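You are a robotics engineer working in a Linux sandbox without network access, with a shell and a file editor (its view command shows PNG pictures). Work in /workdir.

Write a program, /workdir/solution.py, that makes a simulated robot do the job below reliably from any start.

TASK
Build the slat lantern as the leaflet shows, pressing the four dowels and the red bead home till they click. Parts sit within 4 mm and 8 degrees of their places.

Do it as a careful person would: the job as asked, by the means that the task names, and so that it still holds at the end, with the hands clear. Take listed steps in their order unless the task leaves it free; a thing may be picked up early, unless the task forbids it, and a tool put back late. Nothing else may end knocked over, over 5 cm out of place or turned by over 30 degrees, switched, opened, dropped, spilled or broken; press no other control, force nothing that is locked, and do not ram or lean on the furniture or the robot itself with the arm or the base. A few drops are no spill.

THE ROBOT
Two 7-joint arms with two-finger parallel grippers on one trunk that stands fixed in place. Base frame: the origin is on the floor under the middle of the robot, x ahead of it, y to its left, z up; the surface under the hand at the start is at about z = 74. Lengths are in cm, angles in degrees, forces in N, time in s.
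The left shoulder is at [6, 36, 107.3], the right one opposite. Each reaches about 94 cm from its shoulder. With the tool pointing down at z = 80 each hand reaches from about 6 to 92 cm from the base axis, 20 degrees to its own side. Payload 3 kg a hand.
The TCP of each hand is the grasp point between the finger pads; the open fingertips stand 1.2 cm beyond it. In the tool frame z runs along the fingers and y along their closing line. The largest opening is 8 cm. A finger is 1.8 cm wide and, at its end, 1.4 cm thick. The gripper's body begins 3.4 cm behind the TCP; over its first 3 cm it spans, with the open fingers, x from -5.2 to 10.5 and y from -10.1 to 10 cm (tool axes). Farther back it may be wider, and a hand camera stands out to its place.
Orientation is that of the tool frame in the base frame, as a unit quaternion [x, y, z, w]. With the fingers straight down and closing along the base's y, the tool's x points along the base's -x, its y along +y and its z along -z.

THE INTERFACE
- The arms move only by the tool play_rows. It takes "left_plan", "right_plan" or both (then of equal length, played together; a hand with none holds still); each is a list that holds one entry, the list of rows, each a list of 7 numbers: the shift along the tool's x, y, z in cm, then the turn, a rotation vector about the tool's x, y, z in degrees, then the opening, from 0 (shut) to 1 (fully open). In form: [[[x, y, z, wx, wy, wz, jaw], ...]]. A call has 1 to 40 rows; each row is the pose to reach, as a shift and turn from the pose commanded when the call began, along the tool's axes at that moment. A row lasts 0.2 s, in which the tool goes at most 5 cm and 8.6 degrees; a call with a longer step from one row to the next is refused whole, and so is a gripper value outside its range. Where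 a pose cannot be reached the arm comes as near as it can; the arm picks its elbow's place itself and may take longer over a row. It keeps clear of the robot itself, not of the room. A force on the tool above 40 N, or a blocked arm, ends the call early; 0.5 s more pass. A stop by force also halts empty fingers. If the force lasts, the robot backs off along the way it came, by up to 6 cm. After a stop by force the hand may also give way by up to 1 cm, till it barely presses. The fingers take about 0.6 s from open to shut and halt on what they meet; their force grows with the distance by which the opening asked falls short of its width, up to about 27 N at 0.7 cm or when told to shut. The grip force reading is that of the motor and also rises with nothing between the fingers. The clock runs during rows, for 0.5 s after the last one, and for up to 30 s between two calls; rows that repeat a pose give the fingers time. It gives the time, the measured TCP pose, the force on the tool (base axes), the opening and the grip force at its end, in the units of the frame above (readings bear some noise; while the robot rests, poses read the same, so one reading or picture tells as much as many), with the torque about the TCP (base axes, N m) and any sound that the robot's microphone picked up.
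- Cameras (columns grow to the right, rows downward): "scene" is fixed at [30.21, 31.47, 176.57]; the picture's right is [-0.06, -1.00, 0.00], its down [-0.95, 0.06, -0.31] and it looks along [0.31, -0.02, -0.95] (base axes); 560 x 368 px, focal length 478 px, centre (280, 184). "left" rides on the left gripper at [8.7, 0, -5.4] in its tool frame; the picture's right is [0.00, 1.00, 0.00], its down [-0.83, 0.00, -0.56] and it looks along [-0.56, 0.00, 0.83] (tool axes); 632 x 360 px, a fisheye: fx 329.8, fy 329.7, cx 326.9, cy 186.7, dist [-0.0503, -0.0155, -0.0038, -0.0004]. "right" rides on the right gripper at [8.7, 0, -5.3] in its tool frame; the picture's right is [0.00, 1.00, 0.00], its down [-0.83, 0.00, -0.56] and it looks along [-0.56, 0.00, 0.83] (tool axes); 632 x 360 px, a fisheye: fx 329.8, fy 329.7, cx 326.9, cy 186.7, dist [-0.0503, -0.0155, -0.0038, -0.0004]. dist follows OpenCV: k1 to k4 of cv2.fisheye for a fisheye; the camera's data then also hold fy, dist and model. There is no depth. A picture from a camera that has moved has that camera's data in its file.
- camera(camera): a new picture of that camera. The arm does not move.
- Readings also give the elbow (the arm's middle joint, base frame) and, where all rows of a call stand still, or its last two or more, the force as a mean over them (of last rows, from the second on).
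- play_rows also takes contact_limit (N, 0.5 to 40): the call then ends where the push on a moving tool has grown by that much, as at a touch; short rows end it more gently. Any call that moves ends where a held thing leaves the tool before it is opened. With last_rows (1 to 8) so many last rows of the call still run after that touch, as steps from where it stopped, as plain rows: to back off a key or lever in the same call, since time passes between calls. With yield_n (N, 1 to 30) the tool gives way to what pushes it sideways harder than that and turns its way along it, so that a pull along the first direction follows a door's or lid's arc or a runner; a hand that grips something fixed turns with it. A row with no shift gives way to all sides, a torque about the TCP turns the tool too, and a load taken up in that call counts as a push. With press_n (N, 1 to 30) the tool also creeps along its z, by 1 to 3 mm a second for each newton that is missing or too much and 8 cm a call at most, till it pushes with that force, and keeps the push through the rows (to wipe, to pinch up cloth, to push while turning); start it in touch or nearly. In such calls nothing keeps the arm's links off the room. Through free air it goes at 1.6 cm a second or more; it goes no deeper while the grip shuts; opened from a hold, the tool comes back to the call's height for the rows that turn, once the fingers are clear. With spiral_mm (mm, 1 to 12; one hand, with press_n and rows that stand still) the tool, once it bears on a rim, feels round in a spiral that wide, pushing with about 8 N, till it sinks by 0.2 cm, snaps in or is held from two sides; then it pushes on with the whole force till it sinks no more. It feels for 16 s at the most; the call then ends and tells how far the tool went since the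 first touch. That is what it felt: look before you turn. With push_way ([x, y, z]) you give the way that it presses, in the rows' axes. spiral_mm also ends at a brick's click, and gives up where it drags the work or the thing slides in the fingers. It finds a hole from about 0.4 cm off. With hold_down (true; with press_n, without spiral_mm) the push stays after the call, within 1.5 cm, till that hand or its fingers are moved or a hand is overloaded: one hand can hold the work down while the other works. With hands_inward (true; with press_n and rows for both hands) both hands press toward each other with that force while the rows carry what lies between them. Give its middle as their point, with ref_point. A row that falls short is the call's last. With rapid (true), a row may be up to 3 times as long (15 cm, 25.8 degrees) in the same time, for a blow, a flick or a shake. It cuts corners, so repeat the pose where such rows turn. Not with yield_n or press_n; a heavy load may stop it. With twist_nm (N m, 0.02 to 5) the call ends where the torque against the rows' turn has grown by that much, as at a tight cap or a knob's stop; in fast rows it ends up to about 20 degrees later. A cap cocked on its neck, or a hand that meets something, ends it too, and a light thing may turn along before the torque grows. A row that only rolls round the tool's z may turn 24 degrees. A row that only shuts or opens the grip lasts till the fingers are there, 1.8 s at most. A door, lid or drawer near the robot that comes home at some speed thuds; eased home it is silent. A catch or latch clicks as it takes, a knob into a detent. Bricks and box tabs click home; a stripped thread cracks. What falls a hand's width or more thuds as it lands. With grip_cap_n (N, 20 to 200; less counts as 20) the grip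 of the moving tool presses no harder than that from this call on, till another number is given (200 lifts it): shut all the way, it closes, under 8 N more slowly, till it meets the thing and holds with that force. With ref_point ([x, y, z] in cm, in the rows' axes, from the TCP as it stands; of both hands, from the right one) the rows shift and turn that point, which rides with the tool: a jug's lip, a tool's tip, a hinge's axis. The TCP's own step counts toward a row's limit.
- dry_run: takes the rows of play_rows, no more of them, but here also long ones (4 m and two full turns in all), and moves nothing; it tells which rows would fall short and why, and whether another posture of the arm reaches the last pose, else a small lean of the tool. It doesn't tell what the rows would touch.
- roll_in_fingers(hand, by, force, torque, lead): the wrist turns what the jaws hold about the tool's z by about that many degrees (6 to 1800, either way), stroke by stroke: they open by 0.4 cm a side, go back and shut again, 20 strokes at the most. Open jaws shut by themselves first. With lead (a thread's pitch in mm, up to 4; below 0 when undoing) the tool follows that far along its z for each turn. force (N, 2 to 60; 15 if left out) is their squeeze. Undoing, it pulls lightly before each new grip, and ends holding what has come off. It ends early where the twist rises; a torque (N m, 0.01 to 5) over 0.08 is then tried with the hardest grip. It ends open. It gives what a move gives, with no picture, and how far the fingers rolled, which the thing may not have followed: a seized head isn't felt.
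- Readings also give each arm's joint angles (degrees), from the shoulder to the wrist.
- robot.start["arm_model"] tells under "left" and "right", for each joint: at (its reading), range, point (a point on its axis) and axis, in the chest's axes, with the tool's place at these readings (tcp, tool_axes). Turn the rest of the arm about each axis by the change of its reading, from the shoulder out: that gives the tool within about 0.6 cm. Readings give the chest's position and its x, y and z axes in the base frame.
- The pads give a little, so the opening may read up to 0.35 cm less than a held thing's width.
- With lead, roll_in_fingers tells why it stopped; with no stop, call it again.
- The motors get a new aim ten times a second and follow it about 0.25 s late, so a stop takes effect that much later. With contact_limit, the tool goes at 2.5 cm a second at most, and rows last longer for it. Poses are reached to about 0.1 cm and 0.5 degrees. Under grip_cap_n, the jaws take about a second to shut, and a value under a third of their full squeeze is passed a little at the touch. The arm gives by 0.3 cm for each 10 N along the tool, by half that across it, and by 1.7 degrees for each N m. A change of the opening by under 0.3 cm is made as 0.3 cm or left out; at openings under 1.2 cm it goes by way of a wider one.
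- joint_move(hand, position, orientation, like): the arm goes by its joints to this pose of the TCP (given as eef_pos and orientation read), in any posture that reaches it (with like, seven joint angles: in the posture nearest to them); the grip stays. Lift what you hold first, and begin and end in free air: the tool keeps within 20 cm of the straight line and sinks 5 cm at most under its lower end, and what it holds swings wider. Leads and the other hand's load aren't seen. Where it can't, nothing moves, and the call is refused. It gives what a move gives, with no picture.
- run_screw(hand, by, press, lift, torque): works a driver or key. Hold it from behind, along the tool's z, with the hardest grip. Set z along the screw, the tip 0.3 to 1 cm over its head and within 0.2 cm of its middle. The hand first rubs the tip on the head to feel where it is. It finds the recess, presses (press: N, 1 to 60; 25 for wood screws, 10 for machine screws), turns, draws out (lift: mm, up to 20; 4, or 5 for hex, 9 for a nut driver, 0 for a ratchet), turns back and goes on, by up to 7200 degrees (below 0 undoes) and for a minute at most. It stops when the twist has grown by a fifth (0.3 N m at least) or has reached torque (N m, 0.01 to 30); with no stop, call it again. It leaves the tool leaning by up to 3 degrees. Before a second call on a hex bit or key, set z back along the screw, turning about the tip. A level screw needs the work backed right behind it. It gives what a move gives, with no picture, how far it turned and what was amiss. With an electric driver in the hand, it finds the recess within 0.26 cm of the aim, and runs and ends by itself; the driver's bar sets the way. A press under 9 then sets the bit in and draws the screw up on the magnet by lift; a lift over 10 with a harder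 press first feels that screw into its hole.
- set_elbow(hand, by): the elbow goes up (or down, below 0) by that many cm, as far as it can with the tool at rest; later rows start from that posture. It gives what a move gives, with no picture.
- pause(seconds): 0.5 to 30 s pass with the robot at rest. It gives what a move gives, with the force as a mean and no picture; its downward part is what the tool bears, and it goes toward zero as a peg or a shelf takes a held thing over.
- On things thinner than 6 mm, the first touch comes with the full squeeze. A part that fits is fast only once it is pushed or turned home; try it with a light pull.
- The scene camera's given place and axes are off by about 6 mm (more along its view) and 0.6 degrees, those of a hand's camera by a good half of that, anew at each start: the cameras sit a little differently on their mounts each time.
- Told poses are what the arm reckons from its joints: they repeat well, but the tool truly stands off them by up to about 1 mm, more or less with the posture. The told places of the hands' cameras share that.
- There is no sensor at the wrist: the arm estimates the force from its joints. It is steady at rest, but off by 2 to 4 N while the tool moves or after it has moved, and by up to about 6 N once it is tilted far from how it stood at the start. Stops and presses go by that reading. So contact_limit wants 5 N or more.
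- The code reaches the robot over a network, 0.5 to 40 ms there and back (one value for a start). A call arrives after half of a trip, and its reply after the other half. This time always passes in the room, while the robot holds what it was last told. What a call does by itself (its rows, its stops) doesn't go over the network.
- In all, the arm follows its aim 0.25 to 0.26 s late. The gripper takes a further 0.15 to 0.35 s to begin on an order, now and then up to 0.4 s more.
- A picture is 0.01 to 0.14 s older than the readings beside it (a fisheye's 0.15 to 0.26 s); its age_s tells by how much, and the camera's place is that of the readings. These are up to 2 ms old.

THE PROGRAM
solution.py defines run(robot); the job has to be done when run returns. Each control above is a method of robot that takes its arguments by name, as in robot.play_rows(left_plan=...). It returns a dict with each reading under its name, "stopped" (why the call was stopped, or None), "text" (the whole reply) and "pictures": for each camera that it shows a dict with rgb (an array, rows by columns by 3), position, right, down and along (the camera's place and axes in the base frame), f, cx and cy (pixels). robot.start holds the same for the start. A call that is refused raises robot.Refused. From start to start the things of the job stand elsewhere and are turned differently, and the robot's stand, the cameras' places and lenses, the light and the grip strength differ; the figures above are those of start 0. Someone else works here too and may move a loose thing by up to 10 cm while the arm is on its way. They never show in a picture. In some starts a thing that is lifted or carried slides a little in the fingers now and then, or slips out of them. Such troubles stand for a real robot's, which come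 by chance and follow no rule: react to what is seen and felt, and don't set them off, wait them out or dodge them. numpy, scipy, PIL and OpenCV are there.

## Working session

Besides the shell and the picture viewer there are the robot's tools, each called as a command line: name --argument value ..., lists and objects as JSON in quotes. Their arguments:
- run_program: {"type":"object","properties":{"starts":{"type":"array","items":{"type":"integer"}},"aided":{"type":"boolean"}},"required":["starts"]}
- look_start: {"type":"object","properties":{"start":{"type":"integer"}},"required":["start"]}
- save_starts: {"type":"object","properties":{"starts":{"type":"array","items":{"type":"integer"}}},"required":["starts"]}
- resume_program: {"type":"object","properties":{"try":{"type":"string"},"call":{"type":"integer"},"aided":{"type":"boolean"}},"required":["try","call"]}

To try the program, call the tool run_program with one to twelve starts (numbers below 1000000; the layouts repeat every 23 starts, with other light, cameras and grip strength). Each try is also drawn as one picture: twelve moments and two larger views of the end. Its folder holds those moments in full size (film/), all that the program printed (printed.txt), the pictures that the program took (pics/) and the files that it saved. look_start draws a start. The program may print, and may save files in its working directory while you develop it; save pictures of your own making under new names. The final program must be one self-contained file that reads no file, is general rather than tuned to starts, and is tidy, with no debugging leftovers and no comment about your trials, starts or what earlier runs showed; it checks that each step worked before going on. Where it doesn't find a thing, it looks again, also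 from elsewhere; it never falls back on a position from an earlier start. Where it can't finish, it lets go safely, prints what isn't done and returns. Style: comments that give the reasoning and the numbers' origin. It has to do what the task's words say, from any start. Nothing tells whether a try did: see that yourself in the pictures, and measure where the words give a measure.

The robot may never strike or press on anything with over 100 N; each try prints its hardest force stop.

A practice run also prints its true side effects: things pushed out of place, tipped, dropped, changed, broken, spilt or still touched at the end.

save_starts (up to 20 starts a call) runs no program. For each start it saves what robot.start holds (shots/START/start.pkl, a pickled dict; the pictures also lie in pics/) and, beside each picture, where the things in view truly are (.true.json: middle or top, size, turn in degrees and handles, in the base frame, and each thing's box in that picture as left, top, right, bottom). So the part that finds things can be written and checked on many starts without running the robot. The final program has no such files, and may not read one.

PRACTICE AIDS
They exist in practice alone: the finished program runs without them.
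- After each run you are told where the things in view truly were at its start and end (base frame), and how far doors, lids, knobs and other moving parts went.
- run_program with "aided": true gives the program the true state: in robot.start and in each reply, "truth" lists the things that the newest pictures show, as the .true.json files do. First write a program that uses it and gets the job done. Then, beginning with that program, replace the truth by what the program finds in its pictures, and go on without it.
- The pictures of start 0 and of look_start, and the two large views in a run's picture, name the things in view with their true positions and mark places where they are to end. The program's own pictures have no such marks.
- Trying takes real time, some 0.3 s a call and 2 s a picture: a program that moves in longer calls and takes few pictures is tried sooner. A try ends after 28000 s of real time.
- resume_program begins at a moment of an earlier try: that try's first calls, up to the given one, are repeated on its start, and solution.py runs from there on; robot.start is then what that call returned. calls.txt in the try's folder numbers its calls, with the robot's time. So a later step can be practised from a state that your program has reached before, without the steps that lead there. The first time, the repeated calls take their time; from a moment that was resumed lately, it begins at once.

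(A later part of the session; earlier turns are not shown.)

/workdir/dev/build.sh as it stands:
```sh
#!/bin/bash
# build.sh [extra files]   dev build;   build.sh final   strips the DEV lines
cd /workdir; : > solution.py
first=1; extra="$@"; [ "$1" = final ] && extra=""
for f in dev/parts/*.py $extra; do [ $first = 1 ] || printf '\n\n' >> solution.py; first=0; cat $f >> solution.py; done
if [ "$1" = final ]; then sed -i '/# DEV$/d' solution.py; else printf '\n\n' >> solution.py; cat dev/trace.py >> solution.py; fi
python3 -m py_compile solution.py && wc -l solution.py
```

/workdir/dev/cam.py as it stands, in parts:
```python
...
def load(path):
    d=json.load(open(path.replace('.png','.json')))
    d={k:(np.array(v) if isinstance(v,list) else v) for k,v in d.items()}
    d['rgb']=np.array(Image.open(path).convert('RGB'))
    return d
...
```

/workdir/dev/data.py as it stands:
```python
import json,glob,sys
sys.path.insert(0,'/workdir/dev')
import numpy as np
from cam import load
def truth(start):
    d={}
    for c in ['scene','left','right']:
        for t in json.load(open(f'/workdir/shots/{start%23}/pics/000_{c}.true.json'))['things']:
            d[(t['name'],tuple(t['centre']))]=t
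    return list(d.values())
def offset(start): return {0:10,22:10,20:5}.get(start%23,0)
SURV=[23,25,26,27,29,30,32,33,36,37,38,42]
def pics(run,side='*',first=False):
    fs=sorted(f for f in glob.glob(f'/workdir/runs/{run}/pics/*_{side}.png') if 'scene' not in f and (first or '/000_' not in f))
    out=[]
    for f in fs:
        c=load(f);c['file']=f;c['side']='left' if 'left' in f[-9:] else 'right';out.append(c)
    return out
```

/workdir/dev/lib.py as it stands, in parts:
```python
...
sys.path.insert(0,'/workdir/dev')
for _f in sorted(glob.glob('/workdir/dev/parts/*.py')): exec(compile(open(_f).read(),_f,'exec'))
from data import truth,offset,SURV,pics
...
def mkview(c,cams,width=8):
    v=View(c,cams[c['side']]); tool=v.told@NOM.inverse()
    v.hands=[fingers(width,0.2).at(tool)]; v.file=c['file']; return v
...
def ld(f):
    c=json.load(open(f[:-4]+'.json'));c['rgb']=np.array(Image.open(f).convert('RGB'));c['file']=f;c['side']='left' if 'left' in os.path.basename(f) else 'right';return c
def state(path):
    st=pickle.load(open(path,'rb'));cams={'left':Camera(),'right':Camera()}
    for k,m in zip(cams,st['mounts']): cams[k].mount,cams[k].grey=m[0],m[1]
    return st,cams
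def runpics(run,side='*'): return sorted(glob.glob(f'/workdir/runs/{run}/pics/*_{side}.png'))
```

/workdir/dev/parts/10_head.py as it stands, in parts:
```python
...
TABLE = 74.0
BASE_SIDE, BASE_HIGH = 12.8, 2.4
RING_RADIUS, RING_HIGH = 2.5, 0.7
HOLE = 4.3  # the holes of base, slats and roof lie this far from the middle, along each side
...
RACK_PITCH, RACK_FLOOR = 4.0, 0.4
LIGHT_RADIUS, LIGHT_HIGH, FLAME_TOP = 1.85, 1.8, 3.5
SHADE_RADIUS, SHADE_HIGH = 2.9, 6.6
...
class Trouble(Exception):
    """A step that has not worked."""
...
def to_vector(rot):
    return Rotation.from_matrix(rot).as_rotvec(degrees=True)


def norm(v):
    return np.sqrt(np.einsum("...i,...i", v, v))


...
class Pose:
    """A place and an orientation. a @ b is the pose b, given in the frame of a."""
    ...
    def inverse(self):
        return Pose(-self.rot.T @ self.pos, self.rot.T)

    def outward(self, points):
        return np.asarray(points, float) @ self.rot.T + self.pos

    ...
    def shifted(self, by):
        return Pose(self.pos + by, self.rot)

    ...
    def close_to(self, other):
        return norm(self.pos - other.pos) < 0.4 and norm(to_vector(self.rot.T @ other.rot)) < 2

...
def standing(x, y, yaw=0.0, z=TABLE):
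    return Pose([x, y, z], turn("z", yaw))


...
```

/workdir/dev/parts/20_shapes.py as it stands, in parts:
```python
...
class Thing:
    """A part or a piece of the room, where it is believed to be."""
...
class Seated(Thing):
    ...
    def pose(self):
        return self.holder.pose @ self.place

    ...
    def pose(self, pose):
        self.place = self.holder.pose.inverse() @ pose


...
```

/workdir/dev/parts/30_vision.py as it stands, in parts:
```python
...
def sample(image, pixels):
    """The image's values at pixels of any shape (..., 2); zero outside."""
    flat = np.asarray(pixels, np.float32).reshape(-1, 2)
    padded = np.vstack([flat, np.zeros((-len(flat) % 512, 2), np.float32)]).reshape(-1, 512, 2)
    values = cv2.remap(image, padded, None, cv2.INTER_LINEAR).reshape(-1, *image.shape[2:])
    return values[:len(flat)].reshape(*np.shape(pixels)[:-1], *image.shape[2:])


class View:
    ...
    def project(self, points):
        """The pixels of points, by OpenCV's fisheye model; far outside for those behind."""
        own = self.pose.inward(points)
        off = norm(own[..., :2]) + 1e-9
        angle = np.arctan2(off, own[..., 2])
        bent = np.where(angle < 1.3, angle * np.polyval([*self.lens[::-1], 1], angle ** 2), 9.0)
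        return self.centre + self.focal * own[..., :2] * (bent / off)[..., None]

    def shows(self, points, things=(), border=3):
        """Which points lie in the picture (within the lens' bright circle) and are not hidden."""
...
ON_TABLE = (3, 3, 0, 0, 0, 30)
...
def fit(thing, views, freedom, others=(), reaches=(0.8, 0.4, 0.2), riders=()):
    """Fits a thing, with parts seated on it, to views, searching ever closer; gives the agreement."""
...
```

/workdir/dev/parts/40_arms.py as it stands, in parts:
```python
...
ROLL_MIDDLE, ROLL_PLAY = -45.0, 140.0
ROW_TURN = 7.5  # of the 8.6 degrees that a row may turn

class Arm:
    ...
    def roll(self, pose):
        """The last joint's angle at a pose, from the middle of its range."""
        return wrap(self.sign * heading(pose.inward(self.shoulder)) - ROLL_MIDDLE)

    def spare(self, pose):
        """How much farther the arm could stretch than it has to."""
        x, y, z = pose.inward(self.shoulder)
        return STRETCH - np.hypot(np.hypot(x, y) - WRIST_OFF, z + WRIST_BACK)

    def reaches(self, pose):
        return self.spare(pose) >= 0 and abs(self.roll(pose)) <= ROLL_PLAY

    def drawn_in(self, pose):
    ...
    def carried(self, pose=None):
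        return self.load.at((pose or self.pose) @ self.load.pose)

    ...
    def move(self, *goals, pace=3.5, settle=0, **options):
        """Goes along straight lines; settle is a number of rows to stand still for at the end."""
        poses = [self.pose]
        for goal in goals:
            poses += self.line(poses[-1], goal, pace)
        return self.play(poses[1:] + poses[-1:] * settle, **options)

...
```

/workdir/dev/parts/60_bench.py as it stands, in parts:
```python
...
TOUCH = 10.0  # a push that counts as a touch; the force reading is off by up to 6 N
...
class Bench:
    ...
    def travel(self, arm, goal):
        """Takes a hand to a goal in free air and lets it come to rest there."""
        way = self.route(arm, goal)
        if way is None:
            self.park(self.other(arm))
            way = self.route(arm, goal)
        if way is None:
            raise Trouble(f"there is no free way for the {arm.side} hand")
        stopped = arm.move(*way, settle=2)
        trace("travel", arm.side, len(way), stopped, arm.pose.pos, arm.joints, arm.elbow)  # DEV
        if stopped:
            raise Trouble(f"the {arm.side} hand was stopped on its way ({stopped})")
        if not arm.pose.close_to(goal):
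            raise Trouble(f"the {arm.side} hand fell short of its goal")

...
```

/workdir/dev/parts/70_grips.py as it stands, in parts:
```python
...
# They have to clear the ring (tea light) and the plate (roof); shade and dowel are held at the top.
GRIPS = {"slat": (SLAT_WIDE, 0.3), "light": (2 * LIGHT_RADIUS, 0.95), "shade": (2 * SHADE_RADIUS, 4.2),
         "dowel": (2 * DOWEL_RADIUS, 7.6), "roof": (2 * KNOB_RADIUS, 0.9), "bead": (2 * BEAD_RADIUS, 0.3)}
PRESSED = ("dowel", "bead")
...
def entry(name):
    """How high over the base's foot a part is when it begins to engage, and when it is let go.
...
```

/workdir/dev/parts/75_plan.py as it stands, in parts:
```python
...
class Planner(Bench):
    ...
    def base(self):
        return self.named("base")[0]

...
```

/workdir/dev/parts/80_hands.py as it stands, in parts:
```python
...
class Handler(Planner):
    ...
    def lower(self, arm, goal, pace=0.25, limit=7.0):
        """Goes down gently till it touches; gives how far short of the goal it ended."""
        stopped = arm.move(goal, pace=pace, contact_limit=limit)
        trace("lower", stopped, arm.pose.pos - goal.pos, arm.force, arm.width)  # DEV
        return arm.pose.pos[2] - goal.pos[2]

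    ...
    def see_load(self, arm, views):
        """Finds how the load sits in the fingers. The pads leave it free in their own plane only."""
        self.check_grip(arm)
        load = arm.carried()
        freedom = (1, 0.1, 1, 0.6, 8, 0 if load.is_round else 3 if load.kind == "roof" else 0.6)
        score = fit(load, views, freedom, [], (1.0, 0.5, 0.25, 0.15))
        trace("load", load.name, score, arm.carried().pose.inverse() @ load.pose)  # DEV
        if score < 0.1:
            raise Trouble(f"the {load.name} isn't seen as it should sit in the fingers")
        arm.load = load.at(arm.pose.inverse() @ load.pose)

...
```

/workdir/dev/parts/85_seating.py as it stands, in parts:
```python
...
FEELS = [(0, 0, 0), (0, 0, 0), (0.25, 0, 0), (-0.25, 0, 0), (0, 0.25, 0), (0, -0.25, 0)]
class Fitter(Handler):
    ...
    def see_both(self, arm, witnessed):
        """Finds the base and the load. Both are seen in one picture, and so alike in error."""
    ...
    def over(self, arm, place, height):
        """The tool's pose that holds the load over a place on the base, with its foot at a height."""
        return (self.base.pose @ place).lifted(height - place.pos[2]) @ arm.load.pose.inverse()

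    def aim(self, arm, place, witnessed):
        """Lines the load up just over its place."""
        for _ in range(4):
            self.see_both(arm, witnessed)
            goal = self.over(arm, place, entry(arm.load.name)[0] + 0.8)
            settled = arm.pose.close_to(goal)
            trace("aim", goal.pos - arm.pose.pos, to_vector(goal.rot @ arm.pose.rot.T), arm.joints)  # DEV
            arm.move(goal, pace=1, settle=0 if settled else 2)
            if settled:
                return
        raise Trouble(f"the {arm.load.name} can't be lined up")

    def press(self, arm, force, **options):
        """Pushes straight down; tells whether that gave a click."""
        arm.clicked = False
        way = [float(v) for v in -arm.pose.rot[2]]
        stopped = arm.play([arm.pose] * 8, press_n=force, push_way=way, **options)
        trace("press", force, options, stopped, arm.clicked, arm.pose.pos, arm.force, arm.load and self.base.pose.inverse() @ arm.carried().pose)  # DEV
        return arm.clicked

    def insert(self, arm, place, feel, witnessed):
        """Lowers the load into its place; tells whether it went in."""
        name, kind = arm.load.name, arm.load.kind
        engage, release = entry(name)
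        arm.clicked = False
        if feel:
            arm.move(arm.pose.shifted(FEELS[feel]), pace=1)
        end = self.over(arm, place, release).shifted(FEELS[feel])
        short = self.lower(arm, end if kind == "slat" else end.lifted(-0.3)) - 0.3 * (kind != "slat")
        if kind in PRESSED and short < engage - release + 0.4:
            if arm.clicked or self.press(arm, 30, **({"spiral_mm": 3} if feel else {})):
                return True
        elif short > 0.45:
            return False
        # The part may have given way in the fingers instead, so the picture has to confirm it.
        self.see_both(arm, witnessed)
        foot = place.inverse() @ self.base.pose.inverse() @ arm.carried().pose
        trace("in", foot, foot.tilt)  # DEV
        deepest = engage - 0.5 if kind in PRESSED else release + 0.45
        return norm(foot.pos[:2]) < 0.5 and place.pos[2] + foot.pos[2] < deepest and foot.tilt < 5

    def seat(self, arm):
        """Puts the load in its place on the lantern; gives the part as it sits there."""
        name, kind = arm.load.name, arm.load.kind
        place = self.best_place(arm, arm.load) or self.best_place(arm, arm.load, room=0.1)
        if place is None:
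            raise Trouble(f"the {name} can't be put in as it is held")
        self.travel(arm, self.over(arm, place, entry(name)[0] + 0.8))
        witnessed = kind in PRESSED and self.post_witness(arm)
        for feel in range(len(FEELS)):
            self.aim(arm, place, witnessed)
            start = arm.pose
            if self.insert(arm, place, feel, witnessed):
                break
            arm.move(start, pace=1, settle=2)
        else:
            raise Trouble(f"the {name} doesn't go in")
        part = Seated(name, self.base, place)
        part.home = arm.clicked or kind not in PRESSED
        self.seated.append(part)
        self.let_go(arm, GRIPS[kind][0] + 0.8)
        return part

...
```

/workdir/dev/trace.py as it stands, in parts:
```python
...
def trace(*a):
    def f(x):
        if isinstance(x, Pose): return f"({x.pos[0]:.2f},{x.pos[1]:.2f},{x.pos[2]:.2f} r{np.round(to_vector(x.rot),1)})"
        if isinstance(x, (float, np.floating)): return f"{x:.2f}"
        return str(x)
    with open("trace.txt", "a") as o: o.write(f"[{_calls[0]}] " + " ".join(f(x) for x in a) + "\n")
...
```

View /workdir/v/a.png

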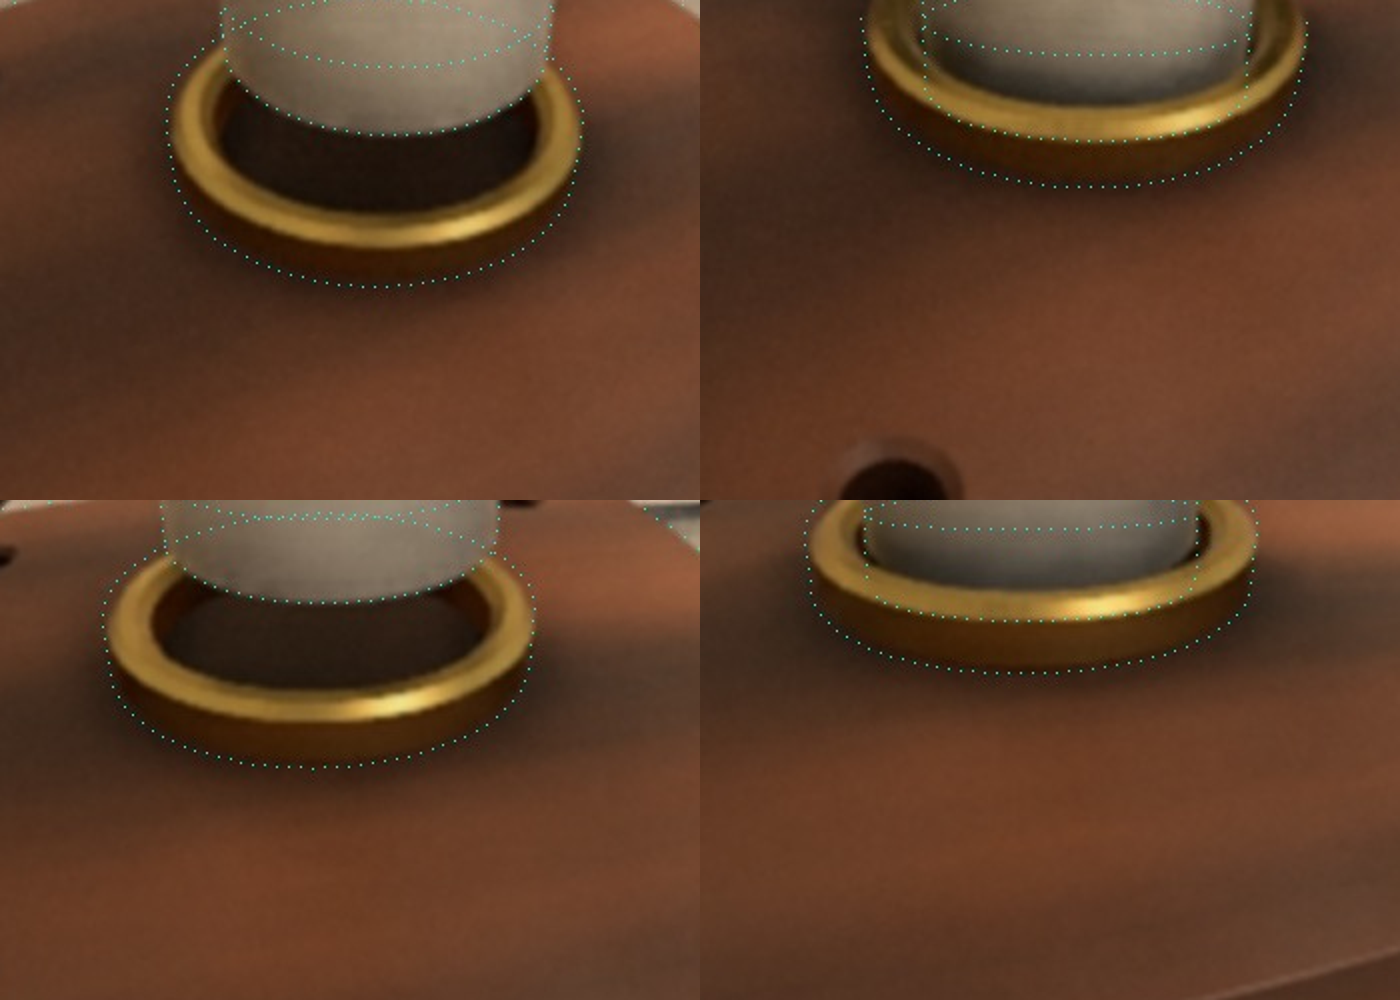

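```bash
cd /workdir && ls runs/016_start10/pics | grep png | head -30 | tr '\n' ' '; cat > /tmp/ring.py <<'E'
import sys; sys.path.insert(0,'/workdir/dev')
from lib import *
from scipy.optimize import least_squares
ims=[]
for run,stf,tr in (('016_start10','state0025.pkl',(73.6,13.9)),('016_start9','state0050.pkl',(74.8,14.6))):
    st,cams=state(f'/workdir/runs/{run}/{stf}')
    n,p,r=[t for t in st['loose'] if t[0]=='base'][0]; print(run,p,Pose(p,r).yaw,st['mounts'][0][0])
    for f in runpics(run,'left'):
        v=mkview(ld(f),cams,3.5); base=Thing('base',Pose(p,r))
        d=norm(v.pose.pos-base.middle)
        if d>30 or not v.shows(base.pose.outward([[0,0,3]]))[0]: continue
        sc=fit(base,[v],ON_TABLE,[Thing('tea light',standing(*p[:2],0,77.9))] if d<17 else [])
        # radial profiles on plane z=3.1
        A=np.radians(np.arange(0,360,6));R=np.arange(1.6,2.9,0.02)
        P=base.pose.pos+np.stack([np.cos(A)[:,None]*R,np.sin(A)[:,None]*R,3.1+0*A[:,None]*R],-1)
        rgb=sample(v.rgb,v.project(P));g=np.log(rgb[...,1]+15)-0.6*np.log(rgb[...,2]+15)
        dg=ndimage.gaussian_filter1d(g,2,axis=1,order=1)
        ri=R[dg.argmax(1)];ro=R[dg.argmin(1)];ok=(ro-ri>0.25)&(ro-ri<0.6)
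        out=[]
        for rr in (ri,ro,(ri+ro)/2):
            s=least_squares(lambda x:(x[0]*np.cos(A)+x[1]*np.sin(A)+x[2]-rr)[ok],[0,0,2.2],loss='cauchy',f_scale=.03).x;out.append(s.round(2))
        print(os.path.basename(f),f'd{d:.0f} sc{sc:.2f}',base.pose.pos[:2].round(2),round(base.pose.yaw,2),ok.sum(),*out)
E
python3 /tmp/ring.py
```

```text
000_left.png 000_right.png 000_scene.png 003_left.png 006_left.png 008_left.png 011_left.png 013_left.png 016_left.png 018_left.png 022_right.png 025_right.png 027_right.png 030_right.png 036_left.png 043_left.png 047_left.png 052_left.png 054_left.png 060_left.png 065_left.png 067_left.png 072_left.png 074_left.png 082_left.png 084_left.png 087_left.png 089_left.png 092_left.png 094_left.png 016_start10 [73.621 13.735 74.   ] 98.18493646372447 [ 0.301  0.035 -0.316  0.031  0.218  0.25 ]
011_left.png d30 sc0.82 [73.61 13.69] 98.14 26 [-0.04  0.14  1.92] [-0.06  0.16  2.45] [-0.05  0.15  2.19]
013_left.png d27 sc0.93 [73.64 13.74] 98.24 24 [-0.19 -0.01  1.89] [-0.19  0.01  2.44] [-0.19  0.    2.16]
016_left.png d29 sc0.81 [73.62 13.7 ] 98.09 12 [-0.07 -0.14  1.9 ] [-0.11 -0.16  2.45] [-0.09 -0.15  2.17]
043_left.png d13 sc0.96 [73.62 13.78] 98.15 36 [-0.24  0.07  1.9 ] [-0.26  0.09  2.4 ] [-0.25  0.08  2.15]
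047_left.png d13 sc0.94 [73.64 13.75] 98.17 41 [-0.24  0.07  1.89] [-0.27  0.1   2.4 ] [-0.26  0.09  2.14]
052_left.png d12 sc1.00 [73.66 13.73] 98.21 31 [-0.22  0.06  1.93] [-0.3   0.11  2.39] [-0.27  0.09  2.16]
054_left.png d13 sc0.93 [73.66 13.73] 98.17 43 [-0.27  0.09  1.89] [-0.3   0.12  2.39] [-0.27  0.1   2.15]
060_left.png d13 sc0.91 [73.64 13.75] 98.21 43 [-0.26  0.1   1.88] [-0.26  0.1   2.4 ] [-0.26  0.1   2.14]
065_left.png d12 sc1.00 [73.62 13.76] 98.22 31 [-0.23  0.05  1.95] [-0.32  0.11  2.38] [-0.28  0.08  2.17]
067_left.png d13 sc0.90 [73.6  13.76] 98.26 43 [-0.04 -0.01  2.07] [-0.02 -0.03  2.62] [-0.23  0.08  2.16]
072_left.png d12 sc0.97 [73.63 13.79] 98.23 30 [-0.24  0.07  1.9 ] [-0.3   0.1   2.39] [-0.25  0.08  2.15]
074_left.png d13 sc0.93 [73.64 13.79] 98.24 43 [-0.16  0.05  1.97] [-0.25  0.1   2.41] [-0.2   0.07  2.19]
089_left.png d28 sc0.85 [73.65 13.73] 98.26 29 [-0.22  0.01  1.91] [-0.22  0.01  2.45] [-0.23  0.01  2.18]
092_left.png d29 sc0.79 [73.64 13.75] 98.22 6 [ 0.47 -1.05  0.85] [-0.16 -0.1   2.51] [ 0.15 -0.57  1.69]
109_left.png d22 sc0.88 [73.98 13.92] 98.35 29 [-0.36 -0.17  1.95] [-0.32 -0.16  2.47] [-0.37 -0.16  2.2 ]
118_left.png d28 sc0.83 [73.7  13.75] 98.28 23 [-0.21  0.02  1.91] [-0.2   0.01  2.45] [-0.21  0.02  2.18]
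120_left.png d29 sc0.73 [73.64 13.73] 98.18 10 [-0.07 -0.12  1.92] [-0.09 -0.13  2.47] [-0.08 -0.13  2.19]
137_left.png d22 sc0.90 [73.92 13.92] 98.32 33 [-0.3  -0.15  1.96] [-0.35 -0.15  2.46] [-0.32 -0.17  2.22]
146_left.png d28 sc0.88 [73.68 13.73] 98.26 29 [-0.2  0.   1.9] [-0.22  0.01  2.45] [-0.22  0.01  2.17]
148_left.png d29 sc0.79 [73.62 13.74] 98.23 13 [-0.08 -0.13  1.91] [-0.1  -0.14  2.46] [-0.09 -0.14  2.18]
164_left.png d22 sc0.87 [73.9  13.92] 98.38 33 [-0.33 -0.15  1.97] [-0.37 -0.08  2.48] [-0.37 -0.12  2.22]
016_start9 [74.766 14.476 74.   ] 91.01164118321466 [-0.23  -0.177  0.023 -0.324  0.085  0.358]
011_left.png d30 sc0.84 [74.76 14.42] 91.06 22 [-0.04  0.15  1.92] [-0.06  0.16  2.46] [-0.06  0.16  2.19]
013_left.png d28 sc1.00 [74.78 14.45] 91.05 27 [-0.2  -0.01  1.94] [-0.23  0.    2.45] [-0.2 -0.   2.2]
016_left.png d29 sc0.81 [74.74 14.47] 91.02 16 [-0.14 -0.18  1.89] [-0.14 -0.19  2.45] [-0.14 -0.19  2.17]
046_left.png d28 sc0.99 [74.78 14.48] 91.03 22 [-0.24  0.    1.9 ] [-0.27  0.01  2.43] [-0.26  0.01  2.16]
049_left.png d29 sc0.63 [74.74 14.46] 90.89 12 [-0.11 -0.12  1.93] [-0.15 -0.15  2.47] [-0.13 -0.13  2.2 ]
075_left.png d12 sc0.93 [74.77 14.51] 91.05 33 [-0.4   0.05  1.84] [-0.4   0.05  2.38] [-0.41  0.06  2.1 ]
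078_left.png d12 sc0.87 [74.82 14.5 ] 91.02 35 [-0.28  0.02  1.95] [-0.42  0.05  2.37] [-0.35  0.03  2.16]
080_left.png d12 sc0.74 [74.78 14.48] 91.09 37 [-0.37  0.09  1.87] [-0.38  0.09  2.4 ] [-0.36  0.09  2.15]
085_left.png d11 sc0.73 [74.79 14.46] 90.99 34 [-0.33  0.07  1.97] [-0.53  0.13  2.3 ] [-0.46  0.1   2.12]
087_left.png d12 sc0.94 [74.8  14.48] 91.08 32 [-0.43  0.09  1.81] [-0.46  0.08  2.35] [-0.45  0.08  2.08]
092_left.png d12 sc0.95 [74.81 14.51] 91.11 26 [-0.32  0.05  1.9 ] [-0.45  0.08  2.34] [-0.42  0.07  2.1 ]
097_left.png d12 sc0.83 [74.83 14.51] 90.98 41 [-0.31  0.02  1.96] [-0.45  0.05  2.36] [-0.38  0.03  2.17]
099_left.png d12 sc0.95 [74.78 14.49] 91.03 36 [-0.37  0.06  1.86] [-0.39  0.06  2.39] [-0.15 -0.    2.32]
101_left.png d10 sc0.48 [75.16 13.8 ] 91.71 7 [-0.06  0.05  1.83] [0.06 0.17 2.25] [0.   0.11 2.04]
104_left.png d11 sc0.59 [74.85 14.63] 91.16 13 [-0.24 -0.11  2.2 ] [-0.35 -0.21  2.57] [-0.31 -0.17  2.4 ]
106_left.png d14 sc0.62 [72.98 14.7 ] 91.2 7 [ 0.41 -0.17  2.11] [ 0.38 -0.15  2.61] [ 0.4  -0.17  2.37]
115_left.png d28 sc0.41 [73.88 14.52] 91.1 10 [-0.15 -0.05  2.25] [0.28 0.06 2.16] [0.26 0.13 2.01]
118_left.png d29 sc0.30 [75.46 14.58] 91.12 7 [-0.11  0.26  1.97] [-0.22  0.42  2.4 ] [0.05 0.2  2.04]
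147_left.png d28 sc0.41 [74.08 14.53] 91.12 8 [-0.24 -0.06  2.17] [-0.03 -0.14  2.31] [-0.01 -0.18  2.1 ]
149_left.png d29 sc0.32 [75.45 14.59] 91.03 12 [-0.05  0.15  1.8 ] [-0.07  0.1   2.14] [-0.03 -0.29  2.14]
```

```bash
cd /workdir && cat > /tmp/ring2.py <<'E'
import sys; sys.path.insert(0,'/workdir/dev')
from lib import *
from scipy.optimize import least_squares
for run,stf,ks in (('016_start10','state0025.pkl',(11,13,16,43,47,54,60,118,120)),('016_start9','state0050.pkl',(11,13,16,46,49,75,80,87))):
    st,cams=state(f'/workdir/runs/{run}/{stf}')
    n,p,r=[t for t in st['loose'] if t[0]=='base'][0];obs=[]
    for k in ks:
        v=mkview(ld(f'/workdir/runs/{run}/pics/{k:03d}_left.png'),cams,3.5); base=Thing('base',Pose(p,r))
        d=norm(v.pose.pos-base.middle)
        sc=fit(base,[v],ON_TABLE,[Thing('tea light',standing(*p[:2],0,77.9))] if d<17 else [])
        A=np.radians(np.arange(0,360,6));R=np.arange(1.6,2.9,0.02)
        pt=lambda rr:base.pose.pos+np.stack([np.cos(A)[:,None]*rr,np.sin(A)[:,None]*rr,2.9+0*A[:,None]*rr],-1)
        rgb=sample(v.rgb,v.project(pt(R)));g=np.log(rgb[...,1]+15)-0.6*np.log(rgb[...,2]+15)
        dg=ndimage.gaussian_filter1d(g,2,axis=1,order=1)
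        ri=R[dg.argmax(1)];ro=R[dg.argmin(1)];ok=(ro-ri>0.25)&(ro-ri<0.65)
        obs.append((v.pose.pos-base.pose.pos,[pt(x[:,None])[ok,0]-base.pose.pos for x in (ri,ro)]))
    for j in (0,1):
        def res(x):
            o=[]
            for e,P in obs:
                Q=e+(P[j]-e)*(x[2]-e[2])/(2.9-e[2]);o.append(norm(Q[:,:2]-x[:2])-x[3])
            return np.concatenate(o)
        s=least_squares(res,[0,0,2.9,2.2],loss='cauchy',f_scale=.03);print(run,j,s.x,np.median(np.abs(s.fun)))
E
python3 /tmp/ring2.py; grep -h "load\|lower\|aim" runs/01[01]_start9/trace.txt | cut -c1-200 | head -20
```

```text
016_start10 0 [-0.008 -0.018  2.892  1.935] 0.023983806142283237
016_start10 1 [-0.01  -0.017  2.882  2.491] 0.022069292802169294
016_start9 0 [-0.017 -0.011  2.898  1.947] 0.03015435106198705
016_start9 1 [-0.006 -0.007  2.866  2.499] 0.027016965931133008
[33] load tea light 0.34 (-0.00,-0.00,0.00 r[-0.  0. -0.])
[33] load tea light 0.97 (0.12,-0.12,-0.08 r[-0.1 -1.9  0. ])
[33] aim [0.03 0.08 0.04] [0.59 1.85 0.23]
[35] lower stopped in row 9 (left hand): the force on the tool changed by as much as was asked; the commanded pose now lies on the row's line, as far along as the tool got [ 0.1  -0.05  0.96] [ 2.4  0
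[46] load shade 0.35 (1.30,-0.04,-1.80 r[-0.1 -8.3  0. ])
[46] aim [-0.18  0.22  1.92] [1.99 8.21 0.11]
[48] load shade 0.27 (-0.39,-0.02,0.64 r[-0.9  7.   0. ])
[48] aim [-0.36 -0.09 -0.67] [-0.69 -7.1  -0.15]
[50] load shade 0.40 (-0.12,-0.08,0.37 r[ 1.1 -4.6 -0. ])
[50] aim [ 0.56  0.14 -0.38] [-0.02  4.87  0.15]
[52] load shade 0.33 (0.03,0.02,-0.03 r[-0.4  0.4  0. ])
[52] aim [-0.01 -0.04  0.08] [ 0.19 -0.72 -0.41]
[54] lower stopped in row 21 (left hand): the force on the tool changed by as much as was asked; the commanded pose now lies on the row's line, as far along as the tool got [ 0.08 -0.03  0.99] [ 2.7 -
[68] load dowel 0.93 (-0.15,-0.04,-0.07 r[ 0.3  1.  -0. ])
[68] aim [0.03 0.2  0.07] [-0.36 -0.99  0.65]
[70] lower stopped in row 8 (left hand): the force on the tool changed by as much as was asked; the commanded pose now lies on the row's line, as far along as the tool got [0.08 0.02 2.08] [ 2.8 -1.6 
```

```bash
cd /workdir && python3 - <<'E'
def sub(p,*prs):
    p='/workdir/dev/parts/'+p;s=open(p).read()
    for a,b in zip(prs[::2],prs[1::2]):
        assert s.count(a)==1,(p,a,s.count(a));s=s.replace(a,b)
    open(p,'w').write(s)
open('/workdir/dev/sub.py','w').write('''def sub(p,*prs):
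    import glob
    p=glob.glob('/workdir/dev/parts/'+p+'*')[0];s=open(p).read()
    for a,b in zip(prs[::2],prs[1::2]):
        assert s.count(a)==1,(p,a,s.count(a));s=s.replace(a,b)
    open(p,'w').write(s)
def cut(p,a,b,new):
    """replace from a (inclusive) to b (exclusive; None = end)"""
    import glob
    p=glob.glob('/workdir/dev/parts/'+p+'*')[0];s=open(p).read()
    assert s.count(a)==1,(p,a,s.count(a));i=s.index(a);j=len(s) if b is None else s.index(b,i+1)
    open(p,'w').write(s[:i]+new+s[j:])
''')
import sys;sys.path.insert(0,'/workdir/dev')
from sub import sub,cut
sub('10','RING_RADIUS, RING_HIGH = 2.5, 0.7','RING_RADIUS, RING_HIGH = 2.5, 0.55','= 1.85, 1.8, 3.5','= 1.88, 1.8, 3.5')
sub('70','(2 * LIGHT_RADIUS, 0.95)','(2 * LIGHT_RADIUS, 0.8)')
sub('40','''    def reaches(self, pose):
        return self.spare(pose) >= 0 and abs(self.roll(pose)) <= ROLL_PLAY
''','''    def reaches(self, pose):
        return self.spare(pose) >= 0 and abs(self.roll(pose)) <= ROLL_PLAY and -pose.rot[2, 2] > LEAST_STEEP
''','''ROW_TURN = 7.5''','''LEAST_STEEP = np.cos(np.radians(50))  # leaning farther, the wrist nears the end of its bend and flips
ROW_TURN = 7.5''')
sub('60','''        stopped = arm.move(*way, settle=2)
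''','''        # Only on the way down could something that stands unseen be caught against the table.
        if len(way) > 1 and goal.pos[2] < min(way[-2].pos[2] - 1, TABLE + 15):
            stopped = arm.move(*way[:-1]) or arm.move(goal, pace=0.5, settle=2, contact_limit=TOUCH)
        else:
            stopped = arm.move(*way, settle=2)
''')
cut('85','    def aim(self','    def press(self','''    def aim(self, arm, place, witnessed):
        """Lines the load up just over its place."""
        for _ in range(4):
            self.see_both(arm, witnessed)
            goal = self.over(arm, place, entry(arm.load.name)[0] + 0.8)
            trace("aim", goal.pos - arm.pose.pos, to_vector(goal.rot @ arm.pose.rot.T), arm.joints)  # DEV
            if arm.pose.close_to(goal):
                return
            self.travel(arm, goal)
        raise Trouble(f"the {arm.load.name} can't be lined up")

''')
cut('85','    def insert(self','    def seat(self','''    def insert(self, arm, place, feel, witnessed):
        """Lowers the load into its place, aiming off by feel; tells whether it went in."""
        kind, (engage, release) = arm.load.kind, entry(arm.load.name)

        def at(height):
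            return self.over(arm, place, height).shifted(feel)

        arm.clicked = False
        arm.move(at(engage + 0.6), pace=0.5, contact_limit=TOUCH)
        self.lower(arm, at(release if kind == "slat" else release - 0.3))
        short = arm.pose.pos[2] - at(release).pos[2]
        if arm.load.is_round and short < engage - release + 0.4 and not arm.clicked:
            # The round seats have as little as 0.1 cm of play, so a part may come to bear on the rim.
            if kind in PRESSED or short > 0.2:
                self.press(arm, 30 if kind in PRESSED else 10, spiral_mm=3)
            short = arm.pose.pos[2] - at(release).pos[2]
        if arm.clicked or kind in ("light", "shade"):
            return arm.clicked or short < 0.3
        if short > (engage - release - 0.3 if kind in PRESSED else 0.45):
            return False
        # The part may have given way in the fingers instead, so a picture has to confirm it.
        self.see_both(arm, witnessed)
        foot = place.inverse() @ self.base.pose.inverse() @ arm.carried().pose
        trace("in", foot, foot.tilt)  # DEV
        deepest = engage - 0.3 if kind in PRESSED else release + 0.45
        return norm(foot.pos[:2]) < 0.5 and place.pos[2] + foot.pos[2] < deepest and foot.tilt < 5

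''')
sub('85','for feel in range(len(FEELS)):','for feel in FEELS:')
sub('80','''        score = fit(load, views, freedom, [], (1.0, 0.5, 0.25, 0.15))''','''        score = fit(load, views, freedom, self.things, (1.0, 0.5, 0.25, 0.15))''','score < 0.1:','score < 0.3:')
E
dev/build.sh
```

```text
1870 solution.py
```

run_program --starts '[9,10]'

```text
start 9: the program ran to its end; ended at 985 s after 461 calls; force stops 0; side effects: none; picture: runs/017_start9/film.png
truly, at the start (base frame, cm): lantern base middle [74.8, 14.6, 75.5], turned -89.0 degrees; battery tea light middle [73.4, -2.5, 75.7], turned 155.0 degrees; cut bottle shade middle [55.1, 21.6, 77.3], turned -91.0 degrees; red slat middle [60.4, 38.3, 74.7], turned 155.0 degrees; red slat middle [74.7, 47.9, 74.7], turned 1.0 degrees; orange slat middle [62.7, 28.3, 74.7], turned -5.0 degrees; orange slat middle [74.8, 32.7, 74.7], turned 3.0 degrees; yellow slat middle [60.0, 44.2, 74.7], turned 0.0 degrees; yellow slat middle [76.0, 37.5, 74.7], turned 0.0 degrees; green slat middle [60.7, 5.5, 74.7], turned 8.0 degrees; green slat middle [89.3, 42.7, 74.7], turned 168.0 degrees; blue slat middle [61.7, 32.6, 74.7], turned 2.0 degrees; blue slat middle [72.5, 24.0, 74.7], turned -3.0 degrees; lantern roof middle [63.8, -14.9, 75.8], turned -93.0 degrees; dowel middle [79.5, -0.5, 79.5], turned 180.0 degrees; dowel middle [79.5, -4.5, 79.5], turned 180.0 degrees
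truly, at the end (base frame, cm): lantern base middle [74.8, 14.6, 75.5], turned -88.0 degrees; battery tea light middle [74.7, 14.6, 78.1], turned 172.0 degrees; cut bottle shade middle [74.9, 14.6, 79.7], turned -89.0 degrees; red slat middle [79.1, 14.7, 77.1], turned 91.0 degrees; red slat middle [70.5, 14.5, 77.1], turned -88.0 degrees; orange slat middle [75.0, 10.3, 78.6], turned 2.0 degrees; orange slat middle [74.6, 18.9, 78.6], turned 2.0 degrees; yellow slat middle [70.5, 14.5, 80.1], turned -88.0 degrees; yellow slat middle [79.1, 14.8, 80.1], turned -88.0 degrees; green slat middle [74.8, 10.3, 81.6], turned 2.0 degrees; green slat middle [74.6, 19.0, 81.6], turned -178.0 degrees; blue slat middle [79.1, 14.8, 83.1], turned -88.0 degrees; blue slat middle [70.5, 14.5, 83.1], turned 92.0 degrees; lantern roof middle [63.6, -15.1, 75.8], turned -92.0 degrees; dowel middle [79.2, 10.5, 80.1], turned -176.0 degrees; dowel middle [78.9, 19.0, 80.1], turned -166.0 degrees
the fingers met something on their way down
the fingers missed the roof
the fingers missed the roof
the fingers missed the roof
open: ['roof', 'bead']

start 10: the program ran to its end; ended at 735 s after 331 calls; force stops 1, the hardest at 40 N; side effects: none; picture: runs/017_start10/film.png
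truly, at the start (base frame, cm): lantern base middle [73.6, 13.9, 75.5], turned -82.0 degrees; battery tea light middle [72.6, -9.3, 75.7], turned -150.0 degrees; cut bottle shade middle [66.7, 0.7, 77.3], turned 167.0 degrees; red slat middle [61.4, 43.5, 74.7], turned 3.0 degrees; red slat middle [76.6, 45.5, 74.7], turned 93.0 degrees; orange slat middle [58.9, 16.8, 74.7], turned 101.0 degrees; orange slat middle [75.7, 32.1, 74.7], turned -11.0 degrees; yellow slat middle [63.6, 49.0, 74.7], turned 3.0 degrees; yellow slat middle [76.0, 37.5, 74.7], turned 0.0 degrees; green slat middle [59.8, 36.9, 74.7], turned -8.0 degrees; green slat middle [85.0, 44.5, 74.7], turned -86.0 degrees; blue slat middle [62.1, 31.8, 74.7], turned -5.0 degrees; blue slat middle [70.3, 25.1, 74.7], turned -16.0 degrees; lantern roof middle [60.3, -11.1, 75.8], turned -168.0 degrees; dowel middle [79.5, -0.5, 79.5], turned 180.0 degrees; dowel middle [79.5, -4.5, 79.5], turned 180.0 degrees
truly, at the end (base frame, cm): lantern base middle [73.6, 13.9, 75.5], turned -82.0 degrees; cut bottle shade middle [73.7, 13.8, 79.7], turned 176.0 degrees; red slat middle [77.8, 14.5, 77.1], turned -83.0 degrees; red slat middle [69.4, 13.2, 77.2], turned -82.0 degrees; orange slat middle [72.9, 18.2, 78.7], turned -171.0 degrees; orange slat middle [74.2, 9.7, 78.7], turned 9.0 degrees; yellow slat middle [63.6, 47.6, 74.7], turned 3.0 degrees; yellow slat middle [77.8, 14.6, 80.1], turned -81.0 degrees; green slat middle [59.8, 36.9, 74.7], turned -8.0 degrees; green slat middle [85.0, 44.5, 74.7], turned -86.0 degrees; blue slat middle [62.1, 31.8, 74.7], turned -5.0 degrees; blue slat middle [70.3, 25.1, 74.7], turned -16.0 degrees; lantern roof middle [60.3, -11.1, 75.8], turned -168.0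 degrees; dowel middle [78.4, 10.2, 80.0], turned 176.0 degrees; dowel middle [77.2, 18.8, 80.1], turned -159.0 degrees; dowel middle [69.9, 9.0, 80.1], turned -158.0 degrees
the left hand was stopped on its way (stopped in row 10 (left hand): the arm was blocked; the commanded pose is now the measured one)
the fingers met something on their way down
the left hand was stopped on its way (stopped in row 5 (left hand): the held thing left the tool; the commanded pose is now the measured one)
the yellow slat isn't where it was
open: ['yellow slat', 'green slat', 'blue slat', 'roof', 'bead']
```

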